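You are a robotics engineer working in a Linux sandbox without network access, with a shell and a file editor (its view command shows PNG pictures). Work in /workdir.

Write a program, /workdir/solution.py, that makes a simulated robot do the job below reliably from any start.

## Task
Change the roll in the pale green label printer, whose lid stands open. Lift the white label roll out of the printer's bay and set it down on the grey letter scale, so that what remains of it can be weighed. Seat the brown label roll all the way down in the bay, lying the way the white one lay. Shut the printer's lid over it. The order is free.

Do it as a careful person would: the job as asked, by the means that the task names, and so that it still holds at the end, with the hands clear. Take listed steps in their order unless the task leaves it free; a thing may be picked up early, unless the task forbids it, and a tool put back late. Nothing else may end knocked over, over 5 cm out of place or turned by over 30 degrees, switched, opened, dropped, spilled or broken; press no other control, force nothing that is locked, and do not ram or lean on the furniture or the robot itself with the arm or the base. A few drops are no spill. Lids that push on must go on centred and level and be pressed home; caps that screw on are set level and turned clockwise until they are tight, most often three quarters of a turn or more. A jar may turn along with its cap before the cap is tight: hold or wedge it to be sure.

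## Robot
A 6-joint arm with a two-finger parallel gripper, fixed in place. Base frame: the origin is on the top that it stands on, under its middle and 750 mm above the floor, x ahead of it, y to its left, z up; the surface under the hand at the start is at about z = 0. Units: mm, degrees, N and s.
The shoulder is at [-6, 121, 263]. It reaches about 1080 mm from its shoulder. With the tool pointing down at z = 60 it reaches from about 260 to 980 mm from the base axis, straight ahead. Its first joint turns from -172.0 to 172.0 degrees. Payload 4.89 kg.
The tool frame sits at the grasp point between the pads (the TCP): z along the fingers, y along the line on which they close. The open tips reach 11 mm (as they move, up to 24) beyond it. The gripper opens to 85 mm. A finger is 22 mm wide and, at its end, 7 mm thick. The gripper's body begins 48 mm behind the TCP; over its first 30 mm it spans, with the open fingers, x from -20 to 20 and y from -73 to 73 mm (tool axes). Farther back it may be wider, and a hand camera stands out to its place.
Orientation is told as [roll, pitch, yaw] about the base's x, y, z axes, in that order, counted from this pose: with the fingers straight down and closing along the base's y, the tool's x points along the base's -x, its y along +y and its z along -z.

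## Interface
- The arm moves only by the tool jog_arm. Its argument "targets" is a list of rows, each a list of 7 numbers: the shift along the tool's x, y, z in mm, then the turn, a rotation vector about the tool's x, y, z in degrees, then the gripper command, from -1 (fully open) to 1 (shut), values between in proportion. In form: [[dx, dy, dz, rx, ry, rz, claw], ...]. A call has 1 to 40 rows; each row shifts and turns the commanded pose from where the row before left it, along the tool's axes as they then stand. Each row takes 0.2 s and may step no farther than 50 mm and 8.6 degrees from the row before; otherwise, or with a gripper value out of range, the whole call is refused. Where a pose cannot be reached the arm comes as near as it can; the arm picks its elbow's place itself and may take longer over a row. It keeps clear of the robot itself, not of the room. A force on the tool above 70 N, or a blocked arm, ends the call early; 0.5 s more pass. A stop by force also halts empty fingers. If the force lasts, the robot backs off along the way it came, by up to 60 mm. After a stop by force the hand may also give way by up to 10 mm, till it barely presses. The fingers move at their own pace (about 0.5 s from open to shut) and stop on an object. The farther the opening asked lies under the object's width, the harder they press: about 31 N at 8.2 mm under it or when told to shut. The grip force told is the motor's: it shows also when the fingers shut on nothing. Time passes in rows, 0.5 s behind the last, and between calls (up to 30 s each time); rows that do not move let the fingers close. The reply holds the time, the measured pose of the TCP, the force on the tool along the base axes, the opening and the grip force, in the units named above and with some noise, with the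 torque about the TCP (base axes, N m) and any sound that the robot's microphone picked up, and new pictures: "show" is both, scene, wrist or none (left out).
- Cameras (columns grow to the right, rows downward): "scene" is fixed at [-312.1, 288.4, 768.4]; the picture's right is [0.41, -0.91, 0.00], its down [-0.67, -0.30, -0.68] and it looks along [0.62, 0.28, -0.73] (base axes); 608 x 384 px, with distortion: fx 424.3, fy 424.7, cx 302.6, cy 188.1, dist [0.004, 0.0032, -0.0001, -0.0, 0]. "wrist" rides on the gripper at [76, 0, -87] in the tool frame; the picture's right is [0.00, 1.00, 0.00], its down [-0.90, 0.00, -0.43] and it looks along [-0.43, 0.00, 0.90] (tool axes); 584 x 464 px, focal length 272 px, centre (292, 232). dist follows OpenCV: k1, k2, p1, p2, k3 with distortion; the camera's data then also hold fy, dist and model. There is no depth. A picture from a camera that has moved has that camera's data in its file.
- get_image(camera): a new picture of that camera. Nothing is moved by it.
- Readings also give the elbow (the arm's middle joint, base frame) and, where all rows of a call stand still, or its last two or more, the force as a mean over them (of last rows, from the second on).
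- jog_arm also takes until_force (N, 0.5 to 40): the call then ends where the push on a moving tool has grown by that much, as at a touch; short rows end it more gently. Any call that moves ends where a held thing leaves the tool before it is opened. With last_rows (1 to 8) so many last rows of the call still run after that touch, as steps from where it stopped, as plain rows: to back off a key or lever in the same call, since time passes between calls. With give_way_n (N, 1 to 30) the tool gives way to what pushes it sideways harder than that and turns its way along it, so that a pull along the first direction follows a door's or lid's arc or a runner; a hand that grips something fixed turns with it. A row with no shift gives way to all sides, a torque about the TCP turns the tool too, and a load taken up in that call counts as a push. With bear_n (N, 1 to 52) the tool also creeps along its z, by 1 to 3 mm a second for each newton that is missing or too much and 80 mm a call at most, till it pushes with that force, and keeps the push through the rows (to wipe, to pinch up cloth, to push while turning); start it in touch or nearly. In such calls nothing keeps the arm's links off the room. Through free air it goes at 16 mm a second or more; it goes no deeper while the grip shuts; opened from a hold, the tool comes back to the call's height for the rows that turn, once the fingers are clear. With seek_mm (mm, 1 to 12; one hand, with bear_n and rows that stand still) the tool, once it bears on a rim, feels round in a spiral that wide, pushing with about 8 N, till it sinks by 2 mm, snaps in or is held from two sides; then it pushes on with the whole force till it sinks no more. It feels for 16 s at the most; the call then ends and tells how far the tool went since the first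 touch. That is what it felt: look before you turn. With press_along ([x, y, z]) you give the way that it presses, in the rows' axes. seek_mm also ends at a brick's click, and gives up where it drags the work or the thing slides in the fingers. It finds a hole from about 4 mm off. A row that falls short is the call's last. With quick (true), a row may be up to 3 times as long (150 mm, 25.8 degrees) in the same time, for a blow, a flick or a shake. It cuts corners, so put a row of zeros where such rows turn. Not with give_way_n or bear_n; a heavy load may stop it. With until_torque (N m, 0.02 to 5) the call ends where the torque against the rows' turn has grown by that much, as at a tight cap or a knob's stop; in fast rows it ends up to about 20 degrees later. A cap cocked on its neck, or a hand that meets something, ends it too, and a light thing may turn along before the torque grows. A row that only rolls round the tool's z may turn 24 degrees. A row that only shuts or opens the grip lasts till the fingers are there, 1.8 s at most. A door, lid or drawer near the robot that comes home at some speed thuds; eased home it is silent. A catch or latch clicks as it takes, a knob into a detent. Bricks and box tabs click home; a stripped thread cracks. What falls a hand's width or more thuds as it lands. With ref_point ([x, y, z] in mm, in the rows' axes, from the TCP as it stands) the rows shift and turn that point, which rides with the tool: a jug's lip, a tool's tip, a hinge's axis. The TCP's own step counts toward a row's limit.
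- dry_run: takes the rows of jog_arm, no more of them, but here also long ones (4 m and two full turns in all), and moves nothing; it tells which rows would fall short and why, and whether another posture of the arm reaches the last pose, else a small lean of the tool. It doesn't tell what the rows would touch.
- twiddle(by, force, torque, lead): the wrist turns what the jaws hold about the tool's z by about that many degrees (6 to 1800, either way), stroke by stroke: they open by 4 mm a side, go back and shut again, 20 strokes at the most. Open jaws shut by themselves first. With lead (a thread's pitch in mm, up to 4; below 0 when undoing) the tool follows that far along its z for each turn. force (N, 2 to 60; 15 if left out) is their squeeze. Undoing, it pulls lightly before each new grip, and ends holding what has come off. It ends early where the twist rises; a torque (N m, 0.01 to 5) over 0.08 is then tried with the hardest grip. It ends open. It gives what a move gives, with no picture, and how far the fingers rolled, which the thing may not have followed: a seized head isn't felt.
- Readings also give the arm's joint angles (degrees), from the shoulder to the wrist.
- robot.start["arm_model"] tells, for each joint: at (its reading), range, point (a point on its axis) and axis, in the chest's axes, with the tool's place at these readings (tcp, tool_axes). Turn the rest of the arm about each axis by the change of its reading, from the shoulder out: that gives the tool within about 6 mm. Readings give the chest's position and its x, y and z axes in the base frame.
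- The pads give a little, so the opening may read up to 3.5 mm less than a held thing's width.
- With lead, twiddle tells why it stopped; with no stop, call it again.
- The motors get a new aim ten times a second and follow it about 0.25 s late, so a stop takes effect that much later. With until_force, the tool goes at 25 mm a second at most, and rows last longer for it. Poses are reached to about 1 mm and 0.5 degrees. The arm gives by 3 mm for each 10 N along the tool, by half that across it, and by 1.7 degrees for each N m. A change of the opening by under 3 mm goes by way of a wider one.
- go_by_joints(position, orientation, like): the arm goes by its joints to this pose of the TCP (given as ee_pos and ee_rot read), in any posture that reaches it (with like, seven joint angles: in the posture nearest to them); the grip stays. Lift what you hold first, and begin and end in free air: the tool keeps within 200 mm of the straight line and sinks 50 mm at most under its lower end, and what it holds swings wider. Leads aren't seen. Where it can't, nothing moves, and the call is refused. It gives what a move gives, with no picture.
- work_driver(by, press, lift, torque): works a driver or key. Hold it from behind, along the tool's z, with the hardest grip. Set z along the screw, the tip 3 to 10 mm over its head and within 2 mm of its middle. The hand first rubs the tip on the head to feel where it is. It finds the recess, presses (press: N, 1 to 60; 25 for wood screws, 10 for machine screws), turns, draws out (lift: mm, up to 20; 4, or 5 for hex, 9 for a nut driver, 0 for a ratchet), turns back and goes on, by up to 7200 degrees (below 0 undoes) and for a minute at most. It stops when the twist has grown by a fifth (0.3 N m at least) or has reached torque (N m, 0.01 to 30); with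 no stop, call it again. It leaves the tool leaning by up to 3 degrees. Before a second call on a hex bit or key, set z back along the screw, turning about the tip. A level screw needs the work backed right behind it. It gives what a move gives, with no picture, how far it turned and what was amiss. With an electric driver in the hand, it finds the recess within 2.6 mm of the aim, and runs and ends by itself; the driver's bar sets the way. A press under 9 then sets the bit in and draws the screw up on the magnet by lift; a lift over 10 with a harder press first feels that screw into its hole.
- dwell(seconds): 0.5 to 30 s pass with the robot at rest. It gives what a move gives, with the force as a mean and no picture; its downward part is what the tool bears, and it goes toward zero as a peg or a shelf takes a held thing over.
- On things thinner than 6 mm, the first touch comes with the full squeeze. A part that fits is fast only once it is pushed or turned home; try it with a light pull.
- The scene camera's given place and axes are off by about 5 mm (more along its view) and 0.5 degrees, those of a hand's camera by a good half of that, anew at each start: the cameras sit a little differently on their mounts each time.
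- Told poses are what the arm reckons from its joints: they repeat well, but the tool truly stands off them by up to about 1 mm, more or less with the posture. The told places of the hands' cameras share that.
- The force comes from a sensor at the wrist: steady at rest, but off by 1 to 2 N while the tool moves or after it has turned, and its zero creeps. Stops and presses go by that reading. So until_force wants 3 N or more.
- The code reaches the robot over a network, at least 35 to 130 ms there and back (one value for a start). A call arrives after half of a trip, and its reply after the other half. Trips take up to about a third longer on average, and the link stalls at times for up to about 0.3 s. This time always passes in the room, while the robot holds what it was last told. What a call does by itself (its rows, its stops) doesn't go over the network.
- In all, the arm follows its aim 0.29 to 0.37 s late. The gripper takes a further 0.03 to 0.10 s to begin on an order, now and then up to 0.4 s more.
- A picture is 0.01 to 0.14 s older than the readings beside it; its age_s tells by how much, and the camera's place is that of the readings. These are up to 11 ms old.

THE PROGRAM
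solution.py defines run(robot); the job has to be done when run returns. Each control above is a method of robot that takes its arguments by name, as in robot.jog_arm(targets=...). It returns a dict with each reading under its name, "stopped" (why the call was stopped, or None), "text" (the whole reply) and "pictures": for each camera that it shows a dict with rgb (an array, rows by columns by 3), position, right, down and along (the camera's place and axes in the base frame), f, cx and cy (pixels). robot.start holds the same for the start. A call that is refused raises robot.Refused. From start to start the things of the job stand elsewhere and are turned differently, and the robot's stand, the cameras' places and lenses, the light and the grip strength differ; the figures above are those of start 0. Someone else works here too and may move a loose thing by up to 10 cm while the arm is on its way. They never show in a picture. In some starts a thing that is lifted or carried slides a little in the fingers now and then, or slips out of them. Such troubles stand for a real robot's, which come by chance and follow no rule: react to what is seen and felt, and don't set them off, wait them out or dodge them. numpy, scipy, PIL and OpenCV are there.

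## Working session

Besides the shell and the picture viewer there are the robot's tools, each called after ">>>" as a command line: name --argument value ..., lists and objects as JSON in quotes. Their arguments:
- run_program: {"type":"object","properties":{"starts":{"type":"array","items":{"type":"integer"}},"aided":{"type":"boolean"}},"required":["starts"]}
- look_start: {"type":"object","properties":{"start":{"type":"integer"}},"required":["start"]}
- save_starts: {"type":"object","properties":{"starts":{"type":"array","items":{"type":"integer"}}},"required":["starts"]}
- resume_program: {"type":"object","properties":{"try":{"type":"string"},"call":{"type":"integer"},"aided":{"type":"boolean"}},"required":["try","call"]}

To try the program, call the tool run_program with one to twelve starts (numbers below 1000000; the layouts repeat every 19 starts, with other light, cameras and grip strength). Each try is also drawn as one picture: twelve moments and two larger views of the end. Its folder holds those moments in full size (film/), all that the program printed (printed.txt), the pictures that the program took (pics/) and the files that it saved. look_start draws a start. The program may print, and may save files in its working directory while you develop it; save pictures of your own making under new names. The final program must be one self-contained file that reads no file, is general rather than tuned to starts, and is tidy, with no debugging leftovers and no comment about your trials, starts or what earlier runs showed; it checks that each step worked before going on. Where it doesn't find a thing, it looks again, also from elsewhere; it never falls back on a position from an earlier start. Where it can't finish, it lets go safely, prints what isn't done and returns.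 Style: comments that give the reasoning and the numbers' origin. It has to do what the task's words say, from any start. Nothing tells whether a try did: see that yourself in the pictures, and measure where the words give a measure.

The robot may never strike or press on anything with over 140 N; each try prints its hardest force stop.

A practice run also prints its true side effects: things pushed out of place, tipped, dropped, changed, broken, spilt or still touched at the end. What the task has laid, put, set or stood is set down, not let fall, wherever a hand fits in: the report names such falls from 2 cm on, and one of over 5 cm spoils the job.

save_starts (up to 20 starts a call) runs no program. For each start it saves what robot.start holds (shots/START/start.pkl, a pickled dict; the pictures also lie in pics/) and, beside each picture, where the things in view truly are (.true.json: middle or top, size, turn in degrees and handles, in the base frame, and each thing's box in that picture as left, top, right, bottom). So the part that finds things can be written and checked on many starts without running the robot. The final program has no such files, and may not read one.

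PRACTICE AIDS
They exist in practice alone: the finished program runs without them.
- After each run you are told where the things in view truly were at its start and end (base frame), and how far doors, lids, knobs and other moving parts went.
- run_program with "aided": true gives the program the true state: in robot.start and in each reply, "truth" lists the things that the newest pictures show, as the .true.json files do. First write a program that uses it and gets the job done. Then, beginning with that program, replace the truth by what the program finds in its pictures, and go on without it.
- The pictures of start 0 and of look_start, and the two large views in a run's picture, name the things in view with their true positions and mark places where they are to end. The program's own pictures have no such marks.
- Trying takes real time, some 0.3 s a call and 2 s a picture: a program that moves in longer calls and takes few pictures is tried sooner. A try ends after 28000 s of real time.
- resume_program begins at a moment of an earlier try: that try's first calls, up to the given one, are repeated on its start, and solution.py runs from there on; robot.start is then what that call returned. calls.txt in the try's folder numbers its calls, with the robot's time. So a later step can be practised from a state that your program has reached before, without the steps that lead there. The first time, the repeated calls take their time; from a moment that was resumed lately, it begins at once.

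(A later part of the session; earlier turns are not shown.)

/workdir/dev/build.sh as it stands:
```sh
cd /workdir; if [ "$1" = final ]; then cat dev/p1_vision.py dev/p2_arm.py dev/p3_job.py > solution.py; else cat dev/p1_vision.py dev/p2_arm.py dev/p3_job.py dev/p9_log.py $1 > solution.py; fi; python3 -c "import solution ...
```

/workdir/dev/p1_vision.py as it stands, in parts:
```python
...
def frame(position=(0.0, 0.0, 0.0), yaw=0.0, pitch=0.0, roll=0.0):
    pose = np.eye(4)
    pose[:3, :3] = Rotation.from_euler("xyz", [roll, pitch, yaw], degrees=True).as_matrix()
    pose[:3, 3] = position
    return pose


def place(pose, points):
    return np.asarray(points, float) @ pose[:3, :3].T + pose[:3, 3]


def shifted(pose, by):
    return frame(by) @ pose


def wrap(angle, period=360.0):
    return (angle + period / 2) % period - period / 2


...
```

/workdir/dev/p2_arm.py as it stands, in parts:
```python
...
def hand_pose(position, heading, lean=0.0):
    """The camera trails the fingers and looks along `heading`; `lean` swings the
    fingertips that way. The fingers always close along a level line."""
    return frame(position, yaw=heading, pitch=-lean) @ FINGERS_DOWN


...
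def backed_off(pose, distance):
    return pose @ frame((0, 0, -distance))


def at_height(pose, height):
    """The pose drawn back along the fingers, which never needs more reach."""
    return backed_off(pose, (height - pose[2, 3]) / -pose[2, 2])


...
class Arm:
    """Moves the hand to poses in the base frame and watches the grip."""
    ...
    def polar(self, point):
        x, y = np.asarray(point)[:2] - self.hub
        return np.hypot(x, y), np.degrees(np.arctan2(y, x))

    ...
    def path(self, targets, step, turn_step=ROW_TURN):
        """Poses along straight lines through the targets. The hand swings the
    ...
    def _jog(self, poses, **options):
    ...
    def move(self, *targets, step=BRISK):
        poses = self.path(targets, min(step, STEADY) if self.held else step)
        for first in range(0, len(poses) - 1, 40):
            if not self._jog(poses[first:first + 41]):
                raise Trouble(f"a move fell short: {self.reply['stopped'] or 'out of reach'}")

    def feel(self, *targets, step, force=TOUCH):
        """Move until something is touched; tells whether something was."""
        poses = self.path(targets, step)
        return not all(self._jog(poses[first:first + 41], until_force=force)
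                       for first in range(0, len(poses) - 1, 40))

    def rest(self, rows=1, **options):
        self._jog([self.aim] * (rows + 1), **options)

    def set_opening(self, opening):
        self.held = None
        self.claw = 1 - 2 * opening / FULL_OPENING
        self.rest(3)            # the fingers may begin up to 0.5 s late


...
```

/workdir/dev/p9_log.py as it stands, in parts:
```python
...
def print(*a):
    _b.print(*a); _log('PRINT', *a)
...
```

```bash
cd /workdir && for r in 002 003 005 008; do echo == $r; wc -l runs/${r}_start0/printed.txt; done; cut -c1-170 runs/003_start0/printed.txt | head -50; cat dev/e2.py
```

```text
== 002
44 runs/002_start0/printed.txt
== 003
158 runs/003_start0/printed.txt
== 005
106 runs/005_start0/printed.txt
== 008
6 runs/008_start0/printed.txt
go [ 1.   0.1 -0.2] 0.0 | t 4.5 [69.5, 830.1, 299.8] [0.0, 0.0, 0.0] F [-0.5, -0.6, 0.5] w 85.1 0.0 None
grip 85 | t 6.6 [68.5, 829.6, 299.5] [0.0, 0.0, 0.0] F [-0.4, -0.3, 0.0] w 85.1 0.0 None
go [0.3 1.  0.5] 0.1 | t 8.7 [68.8, 831.0, 32.5] [-0.1, 0.0, 0.0] F [0.0, -0.5, 0.1] w 85.1 0.1 None
go [ 0.4  1.2 10.2] 0.0 | t 14.2 [68.9, 831.2, 10.2] [0.0, 0.0, 0.0] F [0.3, 0.3, 1.2] w 85.1 0.0 stopped in row 25: the force on the tool changed by as much as was asked
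grip 85 | t 15.4 [68.9, 831.2, 10.2] [0.0, 0.0, 0.0] F [-0.1, 0.3, 1.5] w 85.1 0.4 None
go [-0.3 -0.5 -0.7] 0.0 | t 16.3 [68.2, 829.5, 39.3] [0.0, 0.0, 0.0] F [0.4, -0.2, 0.8] w 85.1 0.0 None
grip 66 | t 17.7 [68.2, 829.5, 39.4] [0.0, 0.0, 0.0] F [-0.4, 0.6, 0.4] w 66.0 0.0 None
go [0.6 0.3 1.1] 0.0 | t 18.6 [69.1, 830.3, 33.1] [0.0, 0.0, 0.0] F [-0.6, -0.1, 0.8] w 66.0 0.1 None
go [ 0.9  0.6 16.5] 0.0 | t 23.0 [69.4, 830.6, 16.5] [0.0, 0.0, 0.0] F [0.4, 0.2, 0.1] w 66.0 0.2 stopped in row 20: the force on the tool changed by as much as was asked
grip 66 | t 24.3 [69.5, 830.6, 16.5] [0.0, 0.0, 0.0] F [0.2, 0.4, 0.1] w 66.0 0.0 None
go [-0.5 -0.6 -0.6] 0.0 | t 25.1 [68.0, 829.4, 39.4] [0.0, 0.0, 0.0] F [0.6, 0.7, 0.2] w 66.0 0.0 None
grip 52 | t 26.6 [68.0, 829.5, 39.6] [0.0, 0.0, 0.0] F [0.8, 0.7, 0.0] w 52.0 0.0 None
go [-0.2 -0.2  0.4] 0.0 | t 27.4 [68.3, 829.8, 32.4] [0.0, 0.0, 0.0] F [-0.2, 0.5, -0.1] w 52.0 0.1 None
go [-0.3  0.  19.9] 0.0 | t 31.2 [68.2, 830.0, 19.9] [0.0, 0.0, 0.0] F [0.5, 0.2, 0.8] w 52.0 0.2 stopped in row 16: the force on the tool changed by as much as was asked
grip 52 | t 32.5 [68.2, 830.0, 19.9] [0.0, 0.0, 0.0] F [0.2, 0.1, 0.3] w 52.0 0.2 None
go [-0.1 -0.4 -0.5] 0.0 | t 33.3 [68.4, 829.6, 39.5] [0.0, 0.0, 0.0] F [-0.1, -0.5, -0.6] w 52.0 0.1 None
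grip 0 | t 35.0 [68.4, 829.7, 39.5] [0.0, 0.0, 0.0] F [-0.7, -0.8, -0.8] w 0.0 25.3 None
go [-0.2 -0.3 -0.1] 0.0 | t 35.8 [68.3, 829.7, 31.9] [0.0, 0.0, 0.0] F [0.5, 0.2, 0.0] w 0.0 24.8 None
go [ 0.4  0.2 23.4] 0.0 | t 38.6 [68.9, 830.2, 23.4] [0.0, 0.0, 0.0] F [-0.1, -0.8, 0.2] w 0.0 25.0 stopped in row 11: the force on the tool changed by as much as was ask
grip 0 | t 39.8 [68.9, 830.2, 23.4] [0.0, 0.0, 0.0] F [-0.2, -0.6, -0.1] w 0.0 25.1 None
go [ 0.4  0.3 -0.1] 0.1 | t 40.7 [68.9, 830.3, 39.9] [0.1, 0.0, 0.0] F [-0.7, -0.8, -0.4] w 0.0 24.5 None
time_s: 40.7
ee_pos: [68.9, 830.3, 39.9]
ee_rot: [0.1, 0.0, 0.0]
ft_force: [-0.7, -0.8, -0.4]
moment: [0.13, -0.1, 0.0]
width: 0.0
finger_force: 24.5
joint angles: [80.1, 61.4, 0.0, 56.7, 118.1, 90.0, 80.1]
elbow: [117.2, 369.1, 466.0]
joints allow a turn about the tool's z of: [90.0, -250.0]
chest position: [0.0, 0.0, 263.1]
chest axes: [[1.0, 0.0, 0.0], [0.0, 1.0, 0.0], [0.0, 0.0, 1.0]]
grip 85 | t 42.1 [68.5, 830.1, 39.9] [0.1, 0.0, 0.0] F [-0.9, -0.4, -0.6] w 85.1 0.0 None
go [-0.6 -0.3  0. ] 0.14 | t 45.2 [137.9, 779.7, 230.0] [0.0, -0.1, -89.9] F [1.5, 2.3, -3.5] w 85.1 0.0 None
grip 85.0 | t 46.4 [137.9, 779.9, 229.9] [0.0, -0.1, -89.8] F [1.6, 2.5, -3.9] w 85.1 0.0 None
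    {'name': 'label printer lid', 'centre': [127.0, 650.0, 117.0], 'handles': [[146.0, 650.0, 163.0]], 'moves': 'turns', 'axis': [0.0, 1.0, 0.0], 'pivot': [115.0, 650.0, 
go [-0.3  0.5 -0.8] 0.22 | t 47.8 [138.2, 735.5, 164.2] [-0.2, -29.9, -90.0] F [1.7, 2.8, -3.7] w 85.1 0.1 None
grip 85.0 | t 48.9 [138.5, 735.1, 164.9] [0.1, -30.1, -90.1] F [1.3, 3.4, -3.9] w 85.1 0.1 None
    {'name': 'label printer lid', 'centre': [127.0, 650.0, 117.0], 'handles': [[146.0, 650.0, 163.0]], 'moves': 'turns', 'axis': [0.0, 1.0, 0.0], 'pivot': [115.0, 650.0, 
go [ 0.3 -0.2 -0.1] 0.1 | t 50.3 [138.8, 779.8, 229.9] [0.0, 0.0, -90.1] F [1.8, 2.8, -4.1] w 85.1 0.0 None
go [ 0.1  0.3 -0.3] 0.42 | t 53.4 [68.6, 650.3, 229.7] [0.4, -0.1, 0.1] F [-0.8, -0.1, 0.1] w 85.1 0.1 None
grip 66 | t 54.4 [68.4, 650.3, 229.6] [0.0, -0.3, 0.0] F [-0.4, -0.3, 0.6] w 66.5 0.0 None
go [-0.9  0.5  0. ] 0.3 | t 56.1 [67.6, 650.5, 80.0] [0.0, 0.3, 0.0] F [-0.9, 0.2, -0.4] w 66.5 0.0 None
grip 66.0 | t 57.1 [67.7, 650.5, 79.9] [-0.1, 0.4, 0.0] F [-0.1, 0.1, 0.2] w 66.5 0.1 None
    {'name': 'white label roll', 'centre': [69.0, 650.0, 34.0], 'size': [76.0, 47.0, 47.0], 'yaw': -90.0, 'tilt': 0, 'foot_top_z': [10.0, 58.0]}
go [-0.7  0.5 32.3] 0.4 | t 58.8 [67.8, 650.5, 77.3] [0.0, 0.4, 0.0] F [-0.2, -0.8, -0.6] w 66.0 0.0 stopped in row 6: the force on the tool changed by as much as was ask
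time_s: 58.8
ee_pos: [67.8, 650.5, 77.3]
ee_rot: [0.0, 0.4, 0.0]
def run(robot):
    a=Arm(robot)
    lid=truth(robot.start,'label printer lid'); w=truth(robot.start,'white label roll'); k=truth(robot.start,'kraft label roll'); sc=truth(robot.start,'letter scale pan')
    v=np.array(lid['axis']); v/=np.linalg.norm(v); u=np.cross(v,Z)
    c=np.array(lid['pivot'])-46.5*u; c[2]=0
    F=np.stack([u,v,Z],1)
    R=F@DOWN
    P=lambda *x: c+F@np.array(x,float)
    def tr(name):
        a.grip((1-a.claw)*42.5,2,show='both'); print('   ',truth(a.last,name))
    a.go(P(0,180,300),R)
    for wd in (85,66,52,0):
        a.grip(wd,3); a.go(P(0,180,32),R); a.go(P(0,180,0),R,step=1,until_force=4); a.grip(wd,3); a.go(P(0,180,40),R)
    print(a.last['text'])
    # side views of the lid
    a.grip(85)
    a.go(P(70,130,230),rot(Z,-90)@R); tr('label printer lid')
    a.go(P(70,85,165),rot(u,-30)@rot(Z,-90)@R); tr('label printer lid')
    a.go(P(70,130,230),rot(Z,-90)@R)
    a.go(P(0,0,230),R); a.grip(66); a.go(P(0,0,80),R); tr('white label roll')
    a.go(P(0,0,45),R,step=1,until_force=4); print(a.last['text']); tr('white label roll')
    z=a.p[2]+5
    a.go(P(0,0,z),R); tr('white label roll'); a.grip(40,2); tr('white label roll')
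    a.go(P(0,0,150),R,step=10); tr('white label roll')
    a.go(P(0,150,190),R); a.go(np.array(sc['top'])+[0,0,170],R); tr('white label roll')
    a.go(np.array(sc['top'])+[0,0,z-34+24+8],R); a.go(a.p-[0,0,20],R,step=1,until_force=4); tr('white label roll')
    a.grip(66,3); tr('white label roll'); a.go(a.p+[0,0,200],R); tr('white label roll')
    Rk=rot(Z,k['yaw']+90)@DOWN
    a.go(np.array(k['centre'])+[0,0,230],Rk); a.go(np.array(k['centre'])+[0,0,z-34],Rk); a.grip(40,2); tr('kraft label roll')
    a.go(a.p+[0,0,120]); a.go(P(0,0,170),R); a.go(P(0,0,150),R); tr('kraft label roll')
    a.go(P(0,0,z+20),R); a.go(P(0,0,z-8),R,step=1,until_force=4); print(a.last['text']); tr('kraft label roll')
    a.grip(66,3); tr('kraft label roll'); a.go(P(0,0,230),R); tr('kraft label roll')
    a.grip(0,2); a.go(P(110,0,230),R); a.go(P(110,0,175),R)
    for uu in range(100,20,-10):
        a.go(P(uu,0,175),R,step=5); a.grip(0,3,show='scene'); print(truth(a.last,'label printer lid')['now'], [l for l in a.last['text'].split('\n') if 'ound' in l or 'heard' in l])
    print(a.last['text'])
```

```bash
cd /workdir && grep -v "dry would" runs/009_start7/log.txt | cut -c1-175 | sed -n '/put_back/,$p' | grep -v "look_holding<weigh\|move<travel\|rest<look" | head -80
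```

```text
113 move<carry<put_back<attempt t 135.3 [69.9, 797.4, 154.5] [0.1, -0.1, -1.2] F [-0.4, 0.1, -0.5] w 52.1  
114 feel<put_back<attempt t 138.4 [69.9, 797.8, 126.3] [0.1, -0.1, -1.2] F [-0.2, 0.0, 1.0] w 52.1  stopped in row 13: the force on the tool changed by as much as was ask
115 rest<set_opening<let_go<put_back t 140.0 [69.9, 797.8, 126.3] [0.1, -0.1, -1.2] F [-0.5, 0.0, 0.1] w 69.9  
116 move<let_go<put_back<attempt t 141.7 [69.7, 797.8, 151.1] [0.1, -0.1, -1.2] F [0.0, 0.0, -0.7] w 69.9  
  FIT measure<confirm<look_into_bay [25] printer [68.6, 750.2, 0.2, -0.3, 105.6] sup [0.88 1.   0.69]  [[115.0, 750.0, 73.0], 105.0]
  FIT measure<confirm<look_into_bay [26] printer [68.3, 750.1, 0.0, -0.4, 103.5] sup [0.84 0.99 0.17]  [[115.0, 750.0, 73.0], 105.0]
122 rest<set_opening<look_down_on<find t 152.8 [68.8, 806.0, 250.0] [-0.3, 0.2, 89.3] F [3.4, 2.7, 3.2] w 85.3  
  FIT measure<recognise<find [27] printer [68.6, 750.3, -0.6, -0.3, 105.4] sup [0.89 1.   0.68]  [[115.0, 750.0, 73.0], 105.0]
PRINT the printer did not show where it had been
  FIT measure<confirm<look_into_bay [28] printer [68.5, 750.4, 0.4, -0.3, 105.5] sup [0.81 1.   0.69]  [[115.0, 750.0, 73.0], 105.0]
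  FIT measure<confirm<look_into_bay [29] printer [68.4, 750.2, -0.1, -0.3, 105.7] sup [0.85 1.   0.49]  [[115.0, 750.0, 73.0], 105.0]
  FIT measure<roll_in_bay<seat_brown_roll [29] white roll [66.8, 749.0, 42.9, -2.9, 1.6] sup [0.21]  [[67.0, 797.0, 94.0], -91.0, 0]
  FIT measure<roll_in_bay<seat_brown_roll [29] white roll [68.6, 748.8, 39.6, -3.3, 0.1] sup [0.23]  [[67.0, 797.0, 94.0], -91.0, 0]
  FIT measure<recognise<roll_in_bay [29] white roll [65.0, 747.7, 21.1, 45.5, 0.7] sup [0.14]  [[67.0, 797.0, 94.0], -91.0, 0]
  FIT measure<recognise<roll_in_bay [29] white roll [93.6, 829.4, 41.4, 182.9, -7.2] sup [0.43]  [[67.0, 797.0, 94.0], -91.0, 0]
  FIT measure<recognise<roll_in_bay [29] white roll [-58.8, 752.3, 37.0, 152.2, -4.3] sup [0.18]  [[67.0, 797.0, 94.0], -91.0, 0]
  FIT measure<recognise<find [31] brown roll [59.2, 439.0, 26.6, 60.0, -0.4] sup [1.]  [[59.0, 439.0, 24.0], -30.0, 0]
133 rest<set_opening<pick<seat_brown_roll t 172.1 [59.4, 439.0, 123.2] [0.1, 0.2, 59.9] F [2.6, 1.7, 2.5] w 69.9  
  FIT measure<pick<seat_brown_roll [32] brown roll [59.1, 438.9, 24.8, 59.7, -0.2] sup [0.97]  [[59.0, 439.0, 24.0], -30.0, 0]
135 move<pick<seat_brown_roll<attempt t 174.4 [59.1, 438.8, 93.2] [-0.1, -0.2, 59.9] F [2.6, 1.7, 2.3] w 69.9  
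136 feel<pick<seat_brown_roll t 177.9 [59.2, 438.9, 52.8] [0.0, -0.2, 59.9] F [-0.2, 0.0, 0.5] w 69.9  
137 rest<set_opening<pick<seat_brown_roll t 179.5 [59.2, 438.9, 53.1] [-0.1, -0.2, 59.9] F [-0.3, -0.5, 1.4] w 52.1  
138 move<pick<seat_brown_roll<attempt t 181.0 [59.0, 438.8, 72.6] [0.1, 0.2, 59.9] F [-0.1, 0.3, -1.0] w 52.1  
139 move<carry<lower_into_forks t 183.8 [64.4, 538.0, 154.6] [-0.3, 0.3, 26.6] F [-1.5, -1.5, -2.1] w 39.9  stopped in row 11: the held thing left the tool; the commanded pose
PRINT the brown roll slipped out of the fingers
  FIT measure<confirm<look_into_bay [33] printer [68.5, 750.3, 0.1, -0.4, 105.9] sup [0.86 1.   0.56]  [[115.0, 750.0, 73.0], 105.0]
  FIT measure<confirm<look_into_bay [34] printer [68.6, 750.4, 0.3, -0.3, 107.7] sup [0.89 0.99 0.19]  [[115.0, 750.0, 73.0], 105.0]
145 rest<set_opening<look_down_on<find t 195.2 [68.9, 806.6, 250.5] [-0.1, -0.1, 89.5] F [0.7, 0.4, 0.9] w 85.3  
  FIT measure<recognise<find [35] printer [68.4, 750.2, -0.6, -0.3, 105.4] sup [0.9  1.   0.69]  [[115.0, 750.0, 73.0], 105.0]
PRINT the printer did not show where it had been
  FIT measure<confirm<look_into_bay [36] printer [68.7, 750.2, 0.6, -0.3, 105.4] sup [0.9  1.   0.68]  [[115.0, 750.0, 73.0], 105.0]
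  FIT measure<confirm<look_into_bay [37] printer [68.4, 750.3, 0.4, -0.3, 106.3] sup [0.84 0.99 0.44]  [[115.0, 750.0, 73.0], 105.0]
  FIT measure<roll_in_bay<seat_brown_roll [37] white roll [68.8, 748.7, 39.4, -3.4, -0.6] sup [0.17]  [[67.0, 797.0, 94.0], -91.0, 0]
  FIT measure<roll_in_bay<seat_brown_roll [37] white roll [67.0, 748.7, 42.7, -3.4, 0.5] sup [0.18]  [[67.0, 797.0, 94.0], -91.0, 0]
  FIT measure<recognise<roll_in_bay [37] white roll [66.7, 744.6, 26.7, 55.0, 0.9] sup [0.1]  [[67.0, 797.0, 94.0], -91.0, 0]
  FIT measure<recognise<roll_in_bay [37] white roll [95.6, 830.5, 37.6, 179.3, -3.5] sup [0.3]  [[67.0, 797.0, 94.0], -91.0, 0]
  FIT measure<recognise<roll_in_bay [37] white roll [-58.0, 750.7, 27.7, 31.3, -3.8] sup [0.18]  [[67.0, 797.0, 94.0], -91.0, 0]
  FIT measure<recognise<find [38] brown roll [68.5, 461.4, 29.2, 54.3, 0.7] sup [1.]  [[69.0, 460.0, 24.0], -35.0, 25]
155 rest<set_opening<pick<seat_brown_roll t 214.0 [69.7, 461.1, 129.1] [-0.1, 0.2, 54.4] F [-0.2, -0.1, 0.2] w 70.3  
  FIT measure<pick<seat_brown_roll [39] brown roll [69.3, 460.4, 25.4, 54.3, -0.5] sup [1.]  [[69.0, 460.0, 24.0], -35.0, 25]
157 move<pick<seat_brown_roll<attempt t 216.3 [69.6, 461.3, 93.4] [-0.3, -0.2, 54.4] F [-0.3, -0.8, 0.0] w 70.3  
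158 feel<pick<seat_brown_roll t 219.8 [69.1, 461.1, 52.7] [-0.3, -0.2, 54.4] F [-0.2, 0.5, 0.3] w 70.3  
159 rest<set_opening<pick<seat_brown_roll t 221.4 [69.1, 461.1, 52.9] [0.2, 0.1, 54.4] F [-0.2, -0.4, 2.5] w 52.1  
160 move<pick<seat_brown_roll<attempt t 222.9 [69.6, 460.3, 72.6] [0.2, 0.0, 54.4] F [0.1, 0.4, -1.4] w 52.1  
161 move<carry<lower_into_forks t 227.0 [68.9, 699.2, 154.9] [-0.2, -0.1, -0.3] F [-2.2, -1.3, -2.6] w 40.3 thud stopped in row 18: the held thing left the tool; the commanded
PRINT the brown roll slipped out of the fingers
  FIT measure<confirm<look_into_bay [40] printer [68.5, 750.4, 0.4, -0.3, 105.7] sup [0.82 1.   0.59]  [[115.0, 750.0, 73.0], 105.0]
  FIT measure<confirm<look_into_bay [41] printer [68.6, 750.2, 0.0, -0.3, 104.2] sup [0.88 0.99 0.13]  [[115.0, 750.0, 73.0], 105.0]
167 rest<set_opening<look_down_on<find t 238.0 [68.7, 806.3, 250.0] [-0.2, 0.0, 89.1] F [1.2, 0.8, 1.1] w 84.8  
  FIT measure<recognise<find [42] printer [68.4, 750.2, -0.3, -0.3, 105.3] sup [0.89 1.   0.69]  [[115.0, 750.0, 73.0], 105.0]
PRINT the printer did not show where it had been
  FIT measure<confirm<look_into_bay [43] printer [68.6, 750.3, 0.3, -0.3, 105.6] sup [0.85 1.   0.66]  [[115.0, 750.0, 73.0], 105.0]
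  FIT measure<confirm<look_into_bay [44] printer [68.5, 750.2, 0.3, -0.3, 106.0] sup [0.84 0.99 0.45]  [[115.0, 750.0, 73.0], 105.0]
  FIT measure<roll_in_bay<seat_brown_roll [44] white roll [68.8, 749.0, 38.6, -3.5, 0.2] sup [0.28]  [[67.0, 797.0, 94.0], -91.0, 0]
  FIT measure<roll_in_bay<seat_brown_roll [44] white roll [68.9, 748.7, 38.5, -3.9, -0.6] sup [0.24]  [[67.0, 797.0, 94.0], -91.0, 0]
  FIT measure<recognise<roll_in_bay [44] white roll [98.0, 833.9, 32.7, 182.2, -5.3] sup [0.34]  [[67.0, 797.0, 94.0], -91.0, 0]
  FIT measure<recognise<roll_in_bay [44] white roll [189.3, 643.3, 28.5, 85.1, 1.5] sup [0.67]  [[67.0, 797.0, 94.0], -91.0, 0]
  FIT measure<recognise<find [45] brown roll [67.9, 609.6, 26.0, 2.2, -0.3] sup [0.96]  [[68.0, 609.0, 24.0], -87.0, 25]
177 rest<set_opening<pick<seat_brown_roll t 258.6 [67.4, 610.3, 122.9] [0.0, -0.1, 2.0] F [-2.2, -1.1, -2.3] w 69.9  
  FIT measure<pick<seat_brown_roll [46] brown roll [67.5, 609.3, 25.6, 1.9, -0.3] sup [1.]  [[68.0, 609.0, 24.0], -87.0, 25]
179 move<pick<seat_brown_roll<attempt t 260.9 [67.2, 609.1, 92.7] [0.0, -0.1, 2.0] F [-2.2, -1.0, -1.9] w 69.9  
180 feel<pick<seat_brown_roll t 264.4 [67.3, 609.0, 53.9] [0.0, -0.1, 2.0] F [-0.1, 0.1, -0.1] w 69.9  
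181 rest<set_opening<pick<seat_brown_roll t 265.9 [67.3, 609.0, 54.2] [0.0, -0.2, 2.0] F [0.0, -0.4, 0.6] w 52.1  
182 move<pick<seat_brown_roll<attempt t 267.5 [67.2, 608.9, 73.6] [0.0, -0.1, 2.0] F [0.1, -0.4, -1.5] w 52.1  
183 move<carry<lower_into_forks t 270.6 [69.7, 750.0, 154.8] [0.1, 0.2, -0.2] F [-0.5, -0.8, -1.3] w 52.1  
  FIT look_holding<lower_into_forks<<genexpr> [47] brown roll [69.3, 749.5, 121.8, -0.0, 0.0] sup [1.]  [[70.0, 749.0, 120.0], -90.0, 26]
  FIT look_holding<lower_into_forks<<genexpr> [47] brown roll [69.3, 749.5, 121.8, -0.0, -0.0] sup [1.]  [[70.0, 749.0, 120.0], -90.0, 26]
  FIT look_holding<lower_into_forks<<genexpr> [47] brown roll [69.3, 749.5, 121.8, -0.0, 0.0] sup [0.99]  [[70.0, 749.0, 120.0], -90.0, 26]
  FIT look_holding<lower_into_forks<<genexpr> [47] brown roll [69.2, 749.5, 121.8, 0.0, 0.0] sup [1.]  [[70.0, 749.0, 120.0], -90.0, 26]
  FIT measure<confirm<lower_into_forks [47] printer [68.6, 750.1, 0.2, -0.4, 104.0] sup [0.99 0.99 0.27]  [[115.0, 750.0, 73.0], 105.0]
  FIT measure<recognise<find [48] printer [68.4, 750.2, -0.4, -0.3, 105.4] sup [0.99 1.   0.68]  [[115.0, 750.0, 73.0], 105.0]
PRINT the printer did not show where it had been
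187 move<carry<lower_into_forks t 282.6 [68.3, 750.2, 154.5] [0.0, 0.1, -0.2] F [-0.2, 0.2, -1.7] w 52.1  
  FIT look_holding<lower_into_forks<<genexpr> [49] brown roll [68.1, 750.0, 121.2, 0.3, 0.3] sup [0.96]  [[69.0, 750.0, 120.0], -90.0, 26]
  FIT look_holding<lower_into_forks<<genexpr> [49] brown roll [68.1, 750.1, 121.1, 0.4, 0.3] sup [0.96]  [[69.0, 750.0, 120.0], -90.0, 26]
  FIT look_holding<lower_into_forks<<genexpr> [49] brown roll [68.1, 750.0, 121.2, 0.0, 0.1] sup [0.96]  [[69.0, 750.0, 120.0], -90.0, 26]
  FIT look_holding<lower_into_forks<<genexpr> [49] brown roll [68.1, 750.1, 121.2, 0.4, 0.4] sup [0.97]  [[69.0, 750.0, 120.0], -90.0, 26]
  FIT measure<confirm<lower_into_forks [49] printer [68.5, 750.2, 0.1, -0.3, 102.5] sup [0.99 0.99 0.32]  [[115.0, 750.0, 73.0], 105.0]
  FIT measure<recognise<find [50] printer [68.5, 750.1, -0.5, -0.3, 105.4] sup [0.98 1.   0.68]  [[115.0, 750.0, 73.0], 105.0]
PRINT the printer did not show where it had been
```

```bash
cd /workdir && cat > dev/x1.py <<'EOF'

def run(robot):
    arm = Arm(robot); f = open('x.txt', 'w')
    def T(show=None):
        if show: arm.rest(show=show)
        t = [x for x in arm.reply.get('truth', []) if x['name'] == 'kraft label roll']
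        return t[0] if t else None
    t = T(); home = np.array(t['centre'])
    lid = [x for x in robot.start['truth'] if x['name'] == 'label printer lid'][0]
    v = np.array(lid['axis']); u = np.cross(v, (0, 0, 1)); c = np.array(lid['pivot']) - 46.5 * u; c[2] = 0
    mid = c - 60 * u - 230 * v
    for mode in ('dia', 'end', 'off', 'dia', 'deep', 'off', 'end', 'deep'):
        p = np.array(t['centre']); b = arm.polar(p)[1]
        h = b + wrap(t['yaw'] + (0 if mode == 'dia' else 90) - b, 180)
        z = {'dia': 24, 'end': 53.3, 'deep': 49, 'off': 24}[mode]
        g = hand_pose((*p[:2], z), h) @ frame((18 if mode == 'off' else 0, 0, 0))
        arm.move(at_height(arm.aim, 200), at_height(g, 200)); arm.set_opening(68); arm.move(at_height(g, 80)); arm.feel(g, step=3)
        arm.set_opening(30); t = T('wrist')
        r0 = place(np.linalg.inv(arm.pose), t['centre']); _b.print(mode, np.round(r0, 1), arm.opening, arm.reply['finger_force'], file=f, flush=True)
        up = shifted(g, (0, 0, 100))
        way = [shifted(g, (0, 0, 50)), up] + [shifted(up, (*(mid + s * v - p)[:2], 0)) for s in (0, 80, -80, 80, -80, 0)]
        lost = False
        for w in way:
            arm._jog(arm.path([w], 22), show='wrist'); t = T()
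            _b.print('   ', arm.reply['time_s'], arm.reply['ee_pos'], arm.opening, arm.reply['finger_force'], t and np.round(place(np.linalg.inv(arm.pose), t['centre']) - r0, 1), (arm.reply['stopped'] or '')[:45], file=f, flush=True)
            if arm.opening < 40: lost = True; break
        if not lost: arm.move(shifted(arm.aim, (0, 0, -70))); arm.feel(shifted(arm.aim, (0, 0, -50)), step=3)
        arm.set_opening(68); arm.move(at_height(arm.aim, 250)); t = T('both')
        if t is None: break
EOF
bash dev/build.sh dev/x1.py
```

```text
(no output)
```

>>> run_program --starts '[7,0]' --aided true

```text
start 7: the program ran to its end; ended at 180 s after 103 calls; force stops 0; side effects: none; picture: runs/012_start7/film.png
truly, at the start (base frame, mm): white label roll middle [69.0, 750.0, 34.0], turned -90.0 degrees; letter scale pan top [383.0, 980.0, 18.0], turned -90.0 degrees; kraft label roll middle [59.0, 439.0, 24.0], turned -30.0 degrees; label printer lid middle [127.0, 750.0, 117.0], turned to 105.0 degrees (shut 0.0, open 105.0); tape dispenser middle [310.0, 615.0, 36.0], turned -4.0 degrees; metal feather bookmark middle [346.0, 376.0, 16.0], turned -90.0 degrees; bird bookmark middle [252.0, 384.0, 15.0], turned -90.0 degrees; label printer plug middle [240.0, 720.0, 22.0], turned -90.0 degrees; highlighter cap middle [393.0, 394.0, 6.0], turned -90.0 degrees; empty wrapper middle [462.0, 522.0, 1.0], its own corners [[436.0, 567.0, 0.0], [459.0, 470.0, 1.0], [488.0, 477.0, 1.0], [465.0, 574.0, 1.0]], 100% lying open; highlighter cap middle [409.0, 393.0, 6.0], turned -90.0 degrees; acrylic organiser middle [555.0, 546.0, 75.0], turned -90.0 degrees; wrapped notebook middle [274.0, 349.0, 8.0], turned -90.0 degrees; ink pad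 middle [400.0, 716.0, 8.0], turned -90.0 degrees; heart corner bookmark middle [331.0, 315.0, 16.0], turned -90.0 degrees; zebra bookmark middle [233.0, 328.0, 15.0], turned -90.0 degrees
truly, at the end (base frame, mm): white label roll middle [69.0, 750.0, 34.0], turned -90.0 degrees; letter scale pan top [383.0, 980.0, 18.0], turned -90.0 degrees; kraft label roll middle [4.0, 512.0, 24.0], turned -29.0 degrees; label printer lid middle [127.0, 750.0, 117.0], turned to 105.0 degrees (shut 0.0, open 105.0); print key middle [-12.0, 725.0, 70.0], slid to -0.0 (shut 0.0, open 2.0); printer power key middle [-12.0, 775.0, 70.0], slid to -0.0 (shut 0.0, open 2.0); label printer middle [16.0, 750.0, 35.0], turned -90.0 degrees; label printer cord middle [173.0, 748.0, 34.0]; bird bookmark middle [252.0, 384.0, 15.0], turned -90.0 degrees; zebra bookmark middle [233.0, 328.0, 15.0], turned -90.0 degrees; label printer plug middle [240.0, 720.0, 22.0], turned -90.0 degrees; tape dispenser middle [310.0, 615.0, 36.0], turned -4.0 degrees; wrapped notebook middle [274.0, 349.0, 8.0], turned -90.0 degrees; metal feather bookmark middle [346.0, 376.0, 16.0], turned -90.0 degrees; glitter pen middle [268.0, 258.0, 6.0], turned 180.0 degrees; heart corner bookmark middle [331.0, 315.0, 16.0], turned -90.0 degrees
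truly, parts that move: label printer lid turns from 0 (shut) to 105 (open) degrees: 105 at the start, 105 to 105 on the way, 105 at the end; print key slides from 0 (shut) to 2 (open) mm: -0 at the start, -0 to -0 on the way, -0 at the end; printer power key slides from 0 (shut) to 2 (open) mm: -0 at the start, -0 to -0 on the way, -0 at the end

start 0: the program ran to its end; ended at 194 s after 119 calls; force stops 0; side effects: none; picture: runs/012_start0/film.png
truly, at the start (base frame, mm): white label roll middle [69.0, 650.0, 34.0], turned -90.0 degrees; letter scale pan top [383.0, 880.0, 18.0], turned -90.0 degrees; kraft label roll middle [12.0, 422.0, 24.0], turned -108.0 degrees; roll bay top [69.0, 650.0, 8.0], turned -90.0 degrees; label printer lid middle [127.0, 650.0, 117.0], turned to 105.0 degrees (shut 0.0, open 105.0); acrylic organiser middle [555.0, 446.0, 75.0], turned -90.0 degrees; highlighter cap middle [409.0, 293.0, 6.0], turned -90.0 degrees; empty wrapper middle [462.0, 422.0, 1.0], its own corners [[436.0, 467.0, 0.0], [459.0, 370.0, 1.0], [488.0, 377.0, 1.0], [465.0, 474.0, 1.0]], 100% lying open; highlighter cap middle [393.0, 294.0, 6.0], turned -90.0 degrees; metal feather bookmark middle [346.0, 276.0, 16.0], turned -90.0 degrees; lined lace paper middle [521.0, 296.0, 1.0], its own corners [[440.0, 340.0, 1.0], [431.0, 273.0, 1.0], [603.0, 251.0, 1.0], [611.0, 319.0, 1.0]], 100% lying open; star stencil middle [659.0, 236.0, 91.0], turned -90.0 degrees; pencil case flap middle [607.0, 277.0, 38.0], turned to -0.0 degrees (shut 0.0, open 110.0); striped lace paper middle [522.0, 290.0, 0.0], its own corners [[427.0, 355.0, 0.0], [436.0, 212.0, 0.0], [618.0, 224.0, 0.0], [609.0, 367.0, 0.0]], 100% lying open; stylus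 pen middle [425.0, 244.0, 6.0], turned -90.0 degrees; highlighter middle [409.0, 239.0, 6.0], turned -90.0 degrees
truly, at the end (base frame, mm): white label roll middle [69.0, 650.0, 34.0], turned -90.0 degrees; letter scale pan top [383.0, 880.0, 18.0], turned -90.0 degrees; kraft label roll middle [9.0, 420.0, 24.0], turned -83.0 degrees; roll bay top [69.0, 650.0, 8.0], turned -90.0 degrees; label printer lid middle [127.0, 650.0, 117.0], turned to 105.0 degrees (shut 0.0, open 105.0); print key middle [-12.0, 625.0, 70.0], slid to -0.0 (shut 0.0, open 2.0); printer power key middle [-12.0, 675.0, 70.0], slid to -0.0 (shut 0.0, open 2.0); label printer middle [16.0, 650.0, 35.0], turned -90.0 degrees; label printer cord middle [173.0, 648.0, 34.0]; bird bookmark middle [252.0, 284.0, 15.0], turned -90.0 degrees; label printer plug middle [240.0, 620.0, 22.0], turned -90.0 degrees; zebra bookmark middle [233.0, 228.0, 15.0], turned -90.0 degrees; tape dispenser middle [310.0, 515.0, 36.0], turned -4.0 degrees; wrapped notebook middle [274.0, 249.0, 8.0], turned -90.0 degrees; metal feather bookmark middle [346.0, 276.0, 16.0], turned -90.0 degrees; glitter pen middle [268.0, 158.0, 6.0], turned 180.0 degrees
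truly, parts that move: label printer lid turns from 0 (shut) to 105 (open) degrees: 105 at the start, 105 to 105 on the way, 105 at the end; pencil case flap turns from 0 (shut) to 110 (open) degrees: -0 at the start, -0 to -0 on the way, -0 at the end; print key slides from 0 (shut) to 2 (open) mm: -0 at the start, -0 to -0 on the way, -0 at the end; printer power key slides from 0 (shut) to 2 (open) mm: -0 at the start, -0 to -0 on the way, -0 at the end; letter scale tare button slides from 0 (shut) to 2 (open) mm: -0 at the start, -0 to -0 on the way, -0 at the end
```

```bash
cd /workdir && ls runs | tail -2; cat runs/012_start7/x.txt; cat runs/012_start0/x.txt
```

```text
012_start0
012_start7
dia [-81.6   2.7  -0.3] 30.0 0.1
    17.1 [59.3, 438.8, 73.0] 30.0 0.1 [-0.2  0.5 49.3] 
end [ 0.3  0.3 29.3] 52.1 29.1
    34.2 [-13.4, 477.1, 103.1] 30.0 0.1 [ 0.4 -0.9 49.8] 
off [-18.   -0.3  -0.8] 52.1 28.5
    51.0 [-22.1, 459.6, 73.8] 52.1 29.4 [-0.7  0.3 -0.4] 
    52.4 [-21.9, 459.7, 123.8] 52.1 28.3 [-0.6  0.4 -0.4] 
    53.7 [-0.4, 504.2, 123.9] 52.1 28.5 [0.1 0.6 0.7] 
    55.3 [0.1, 584.2, 123.6] 52.1 28.5 [-0.1  0.2  0.4] 
    58.0 [0.2, 424.2, 124.6] 30.0 0.1 [-46.2  30.1 101.5] stopped in row 8: the held thing left the too
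dia [ 0.1  0.5 -0.5] 47.7 29.1
    77.1 [4.7, 495.1, 73.4] 47.7 28.7 [-0.1  0.8 -0.1] 
    78.5 [4.9, 495.2, 123.9] 47.7 28.8 [ 0.1 -0.4 -0.6] 
    79.6 [8.7, 519.7, 123.6] 47.7 28.6 [-0.3  0.4  0.1] 
    81.2 [8.4, 600.2, 124.0] 30.0 0.1 [-13.6   1.7 100.6] 
deep [-0.4 -0.2 25.8] 52.1 29.5
    98.6 [-5.0, 604.8, 98.9] 52.1 29.1 [0.2 0.3 0.1] 
    99.9 [-4.8, 604.6, 149.2] 30.0 0.1 [ 0.8  8.1 99.4] 
off [-17.    0.1   1.6] 52.1 28.1
    116.2 [-20.8, 592.1, 73.9] 52.1 29.3 [-0.3 -0.5  0.3] 
    117.5 [-21.0, 592.1, 123.7] 52.1 28.9 [-0.4 -0.7  0.1] 
    119.3 [-0.3, 504.6, 123.3] 52.1 28.8 [-0.5  0.1 -0.3] 
    121.0 [-0.7, 584.2, 124.3] 52.1 28.6 [-0.1 -0.5 -0.2] 
    123.3 [0.1, 424.2, 123.8] 52.1 28.9 [0.3 0.2 0.3] 
    125.7 [-0.5, 583.7, 124.1] 52.1 28.7 [-0.5 -0.2  0.6] 
    127.8 [-0.2, 465.0, 124.3] 30.0 0.0 [-95.6  40.7  99.5] stopped in row 8: the held thing left the too
end [ 0.4 -0.2 29.2] 52.1 28.6
    143.4 [18.2, 583.9, 103.0] 52.1 28.8 [-0.4  0.4 -0.2] 
    144.7 [18.3, 584.0, 153.2] 52.1 28.9 [ 0.6 -0.  -0. ] 
    146.1 [8.9, 520.1, 153.0] 52.1 28.5 [-0.3  0.1 -0.2] 
    147.6 [8.6, 600.0, 153.6] 52.1 28.6 [0.7 0.3 0.4] 
    150.0 [9.4, 440.2, 153.0] 52.1 28.5 [-0.1  0.5 -0.2] 
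    152.7 [8.7, 599.9, 152.9] 52.1 28.6 [0.6 0.5 0.7] 
    155.0 [9.1, 440.0, 153.4] 52.1 28.6 [-0.4  0.4  0.2] 
    156.6 [8.6, 519.8, 153.3] 52.1 28.1 [0.5 0.4 0.1] 
deep [ 0.2 -0.1 25.5] 52.1 29.3
    175.8 [6.2, 514.7, 99.0] 30.0 0.1 [ 3.4  0.4 49.5] 
dia [ 0.2 -0.1  0.5] 47.1 30.5
    14.5 [11.9, 421.9, 74.0] 29.9 0.0 [-6.5 -3.3 49.5] 
end [-0.3  0.1 29.3] 52.0 30.3
    30.8 [16.8, 426.4, 103.5] 52.0 30.7 [0.6 0.2 0.2] 
    32.1 [17.2, 427.9, 153.6] 52.0 31.1 [ 0.1 -0.1  0.3] 
    33.0 [8.6, 420.2, 153.0] 52.0 31.2 [ 0.7 -0.   0.7] 
    34.5 [8.6, 500.3, 152.9] 52.0 30.1 [0.8 0.1 0.6] 
    36.8 [8.3, 354.0, 153.2] 29.9 0.1 [-21.3 -81.6 100.4] stopped in row 8: the held thing left the too
off [-19.5   0.3   0.8] 52.0 30.6
    52.7 [30.4, 432.9, 74.0] 29.9 0.1 [ 0.8  4.5 49.2] 
dia [ 0.4  0.2 -0.2] 47.6 30.8
    70.0 [10.2, 433.9, 73.8] 46.7 30.5 [0.5 0.  2. ] 
    71.2 [10.4, 433.7, 124.4] 34.5 3.1 [  2.5  -1.  100.6] 
deep [-0.1 -0.1 25.1] 52.0 31.1
    87.4 [12.1, 430.3, 98.9] 52.0 30.5 [0.1 0.4 0.8] 
    88.7 [11.8, 430.4, 149.6] 52.0 30.3 [0.4 0.5 0.5] 
    89.5 [7.9, 420.3, 148.9] 52.0 31.0 [0.1 0.5 0.8] 
    91.0 [7.7, 500.6, 149.2] 52.0 30.7 [0.2 0.7 0.1] 
    93.3 [8.5, 340.1, 148.3] 52.0 30.8 [-0.4  0.2  0.2] 
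    95.6 [8.5, 500.4, 149.0] 52.0 30.9 [-0.3  0.5  0.9] 
    97.8 [8.8, 339.7, 148.0] 52.0 31.0 [0.4 0.9 0.9] 
    99.3 [8.1, 420.8, 149.4] 38.4 4.2 [  1.7  -2.  100.3] 
off [-17.   -0.3  -0.8] 52.0 31.3
    114.6 [26.9, 424.5, 73.5] 52.0 31.3 [-1.1  1.   0.3] 
    115.8 [27.2, 424.7, 123.8] 52.0 30.6 [-0.3  0.3  0.6] 
    116.7 [26.9, 422.3, 124.1] 52.0 30.7 [-0.1  0.9 -0.1] 
    118.2 [25.9, 501.6, 123.6] 52.0 30.9 [-0.   0.2  0.4] 
    120.4 [26.5, 341.9, 123.5] 52.0 30.6 [-1.6  0.3  2.3] 
    122.7 [25.8, 502.5, 124.1] 52.0 30.8 [-1.   1.   1.9] 
    124.9 [26.5, 341.6, 123.7] 52.0 31.0 [-1.7  1.   1.5] 
    126.4 [26.1, 422.1, 124.1] 52.0 30.2 [-1.3  0.6  1.9] 
end [-0.3  0.2 29.7] 52.0 30.9
    144.5 [8.7, 419.3, 103.4] 52.0 31.1 [ 0.6  0.2 -0.3] 
    145.8 [8.5, 419.7, 153.7] 52.0 31.3 [-0.3  0.5  0. ] 
    146.7 [8.5, 419.7, 153.6] 52.0 30.7 [-0.1 -0.5 -0.1] 
    148.1 [8.3, 500.2, 153.3] 52.0 31.6 [-0.   0.  -0.4] 
    150.4 [8.6, 340.1, 153.7] 52.0 31.0 [ 0.7 -0.2 -0. ] 
    152.7 [8.3, 500.5, 153.5] 52.0 30.9 [-0.   0.2 -0.2] 
    154.9 [8.1, 340.4, 153.0] 52.0 31.0 [0.2 0.2 0.3] 
    156.4 [7.9, 420.6, 153.4] 52.0 30.8 [ 0.4  0.4 -0.3] 
deep [ 0.1  0.8 25.9] 52.0 30.5
    174.7 [7.6, 419.7, 99.2] 52.0 31.2 [-0.7 -0.1  0.3] 
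    176.0 [7.4, 419.5, 148.4] 52.0 31.1 [-0.5 -0.3  0.5] 
    176.8 [8.2, 420.1, 149.0] 52.0 30.4 [-0.3  0.3  0.1] 
    178.3 [8.2, 500.0, 148.3] 52.0 30.6 [-0.2 -0.8  4.4] 
    180.6 [8.2, 340.1, 148.3] 52.0 31.2 [-0.2 -0.7  4.4] 
    182.8 [8.2, 500.4, 148.5] 52.0 30.3 [-0.3 -0.4  4.6] 
    185.1 [8.9, 339.5, 148.2] 52.0 30.6 [ 0.  -0.2  4.3] 
    186.6 [7.5, 420.0, 149.2] 52.0 30.5 [-0.7  0.1  4.3] 
```

```bash
cd /workdir && cat > dev/x1.py <<'EOF'

def run(robot):
    arm = Arm.__new__(Arm); arm.robot = robot; arm.reply = robot.start; arm.hub = np.array([60., 0]); arm.aim = arm.pose
    arm.claw = -1; arm.held = None
    def T(show=None):
        if show: arm.rest(show=show)
        t = [x for x in arm.reply.get('truth', []) if x['name'] == 'white label roll']
        return t[0] if t else None
    t = T('wrist'); _b.print(t)
    for x in arm.reply['truth']:
        if any(k in x['name'] for k in ('stamp', 'ink', 'tare', 'cord', 'plug', 'stapler', 'key', 'bay')): _b.print(x['name'], x.get('centre'), x.get('size'), x.get('yaw'))
    p = np.array(t['centre']); b = arm.polar(p)[1]
    h = b + wrap(t['yaw'] + 90 - b, 180)
    g = backed_off(hand_pose(p, h, 15), 29.5)
    arm.move(at_height(g, 150)); arm.set_opening(68); arm.move(at_height(g, 100)); arm.feel(g, step=3)
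    arm.set_opening(40); arm.move(shifted(g, (0, 0, 12)), step=6); _b.print(T('wrist'))
    r0 = robot.dwell(seconds=2)['ft_force']
    arm.feel(shifted(g, (0, 0, -8)), step=1.2); arm.set_opening(68); arm.move(shifted(g, (0, 0, 12)), step=6)
    _b.print(r0, robot.dwell(seconds=2)['ft_force'])
    arm.move(at_height(g, 200)); robot.dwell(seconds=10); _b.print(T('wrist'))
EOF
bash dev/build.sh dev/x1.py
```

```text
(no output)
```

>>> resume_program --try "009_start0" --call 55 --aided true

```text
start 0: the program ran to its end; ended at 126 s after 16 calls; force stops 0; side effects: label roll was dropped, not set down; white label roll was let fall 7 cm into its place; picture: runs/013_start0/film.png
truly, at the start (base frame, mm): white label roll middle [69.0, 650.0, 34.0], turned -90.0 degrees; letter scale pan top [383.0, 880.0, 18.0], turned -90.0 degrees; kraft label roll middle [12.0, 422.0, 24.0], turned -108.0 degrees; roll bay top [69.0, 650.0, 8.0], turned -90.0 degrees; label printer lid middle [127.0, 650.0, 117.0], turned to 105.0 degrees (shut 0.0, open 105.0); acrylic organiser middle [555.0, 446.0, 75.0], turned -90.0 degrees; highlighter cap middle [409.0, 293.0, 6.0], turned -90.0 degrees; empty wrapper middle [462.0, 422.0, 1.0], its own corners [[436.0, 467.0, 0.0], [459.0, 370.0, 1.0], [488.0, 377.0, 1.0], [465.0, 474.0, 1.0]], 100% lying open; highlighter cap middle [393.0, 294.0, 6.0], turned -90.0 degrees; metal feather bookmark middle [346.0, 276.0, 16.0], turned -90.0 degrees; lined lace paper middle [521.0, 296.0, 1.0], its own corners [[440.0, 340.0, 1.0], [431.0, 273.0, 1.0], [603.0, 251.0, 1.0], [611.0, 319.0, 1.0]], 100% lying open; star stencil middle [659.0, 236.0, 91.0], turned -90.0 degrees; pencil case flap middle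 [607.0, 277.0, 38.0], turned to -0.0 degrees (shut 0.0, open 110.0); striped lace paper middle [522.0, 290.0, 0.0], its own corners [[427.0, 355.0, 0.0], [436.0, 212.0, 0.0], [618.0, 224.0, 0.0], [609.0, 367.0, 0.0]], 100% lying open; stylus pen middle [425.0, 244.0, 6.0], turned -90.0 degrees; highlighter middle [409.0, 239.0, 6.0], turned -90.0 degrees
truly, at the end (base frame, mm): white label roll middle [369.0, 871.0, 42.0], turned -16.0 degrees; kraft label roll middle [12.0, 422.0, 24.0], turned -108.0 degrees; roll bay top [69.0, 650.0, 8.0], turned -90.0 degrees; label printer lid middle [127.0, 650.0, 117.0], turned to 105.0 degrees (shut 0.0, open 105.0); letter scale middle [365.0, 880.0, 9.0], turned -90.0 degrees; letter scale tare button middle [279.0, 825.0, 19.0], slid to -0.0 (shut 0.0, open 2.0); ink pad middle [400.0, 732.0, 8.0], turned -90.0 degrees; rubber stamp middle [200.0, 840.0, 39.0], turned -90.0 degrees; stapler arm middle [205.0, 989.0, 41.0], turned to -0.0 degrees (shut 0.0, open 9.0); stapler middle [205.0, 990.0, 16.0], turned -84.0 degrees; ink pad middle [400.0, 616.0, 8.0], turned -90.0 degrees; label printer plug middle [240.0, 620.0, 22.0], turned -90.0 degrees; label printer cord middle [173.0, 648.0, 34.0]; glue stick middle [535.0, 620.0, 49.0], turned -90.0 degrees; trinket dish middle [670.0, 785.0, 162.0], turned -90.0 degrees; timer middle [670.0, 890.0, 167.0], turned -90.0 degrees
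truly, parts that move: label printer lid turns from 0 (shut) to 105 (open) degrees: 105 at the start, 105 to 105 on the way, 105 at the end; pencil case flap turns from 0 (shut) to 110 (open) degrees: -0 at the start, -0 to -0 on the way, -0 at the end; printer power key slides from 0 (shut) to 2 (open) mm: -0 at the start, -0 to -0 on the way, -0 at the end; print key slides from 0 (shut) to 2 (open) mm: -0 at the start, -0 to -0 on the way, -0 at the end; letter scale tare button slides from 0 (shut) to 2 (open) mm: -0 at the start, -0 to -0 on the way, -0 at the end; stapler arm turns from 0 (shut) to 9 (open) degrees: -0 at the start, -0 to -0 on the way, -0 at the end; dial turns from 0 (shut) to 355 (open) degrees: 0 at the start, 0 to 0 on the way, 0 at the end; tapes drawer slides from 0 (shut) to 110 (open) mm: 0 at the start, 0 to 0 on the way, 0 at the end
{'name': 'white label roll', 'centre': [369.0, 870.0, 42.0], 'size': [76.0, 47.0, 47.0], 'yaw': -16.0, 'tilt': 2, 'foot_top_z': [18.0, 66.0]}
roll bay None [90.0, 78.0] -90.0
letter scale tare button [279.0, 825.0, 19.0] None None
ink pad [400.0, 732.0, 8.0] [110.0, 144.0, 16.0] -90.0
rubber stamp [200.0, 840.0, 39.0] [62.0, 30.0, 78.0] -90.0
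stapler arm [205.0, 989.0, 41.0] None None
label printer plug [240.0, 620.0, 22.0] [36.0, 40.0, 43.0] -90.0
ink pad [400.0, 616.0, 8.0] [110.0, 144.0, 16.0] -90.0
stapler [205.0, 990.0, 16.0] [150.0, 38.0, 32.0] -84.0
label printer cord [173.0, 648.0, 34.0] None None
{'name': 'white label roll', 'centre': [369.0, 870.0, 53.0], 'size': [76.0, 47.0, 47.0], 'yaw': -16.0, 'tilt': 1, 'foot_top_z': [29.0, 78.0]}
[0.2, -1.5, -1.5] [-0.1, 0.5, 0.7]
{'name': 'white label roll', 'centre': [369.0, 871.0, 42.0], 'size': [76.0, 47.0, 47.0], 'yaw': -16.0, 'tilt': 0, 'foot_top_z': [18.0, 65.0]}
```

```bash
cd /workdir && sed -i 's/arm.set_opening(40); arm.move(shifted(g, (0, 0, 12)), step=6); _b.print(T(.wrist.))/arm.set_opening(40); arm.move(shifted(g, (0, 0, 42)), step=6); _b.print(T("wrist")); arm.move(shifted(g, (0, 0, 12)), step=6)/' dev/x1.py && sed -i "/for x in arm.reply\['truth'\]:/,+1d" dev/x1.py && bash dev/build.sh dev/x1.py && tail -8 dev/x1.py
```

```text
    h = b + wrap(t['yaw'] + 90 - b, 180)
    g = backed_off(hand_pose(p, h, 15), 29.5)
    arm.move(at_height(g, 150)); arm.set_opening(68); arm.move(at_height(g, 100)); arm.feel(g, step=3)
    arm.set_opening(40); arm.move(shifted(g, (0, 0, 42)), step=6); _b.print(T("wrist")); arm.move(shifted(g, (0, 0, 12)), step=6)
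    r0 = robot.dwell(seconds=2)['ft_force']
    arm.feel(shifted(g, (0, 0, -8)), step=1.2); arm.set_opening(68); arm.move(shifted(g, (0, 0, 12)), step=6)
    _b.print(r0, robot.dwell(seconds=2)['ft_force'])
    arm.move(at_height(g, 200)); robot.dwell(seconds=10); _b.print(T('wrist'))
```

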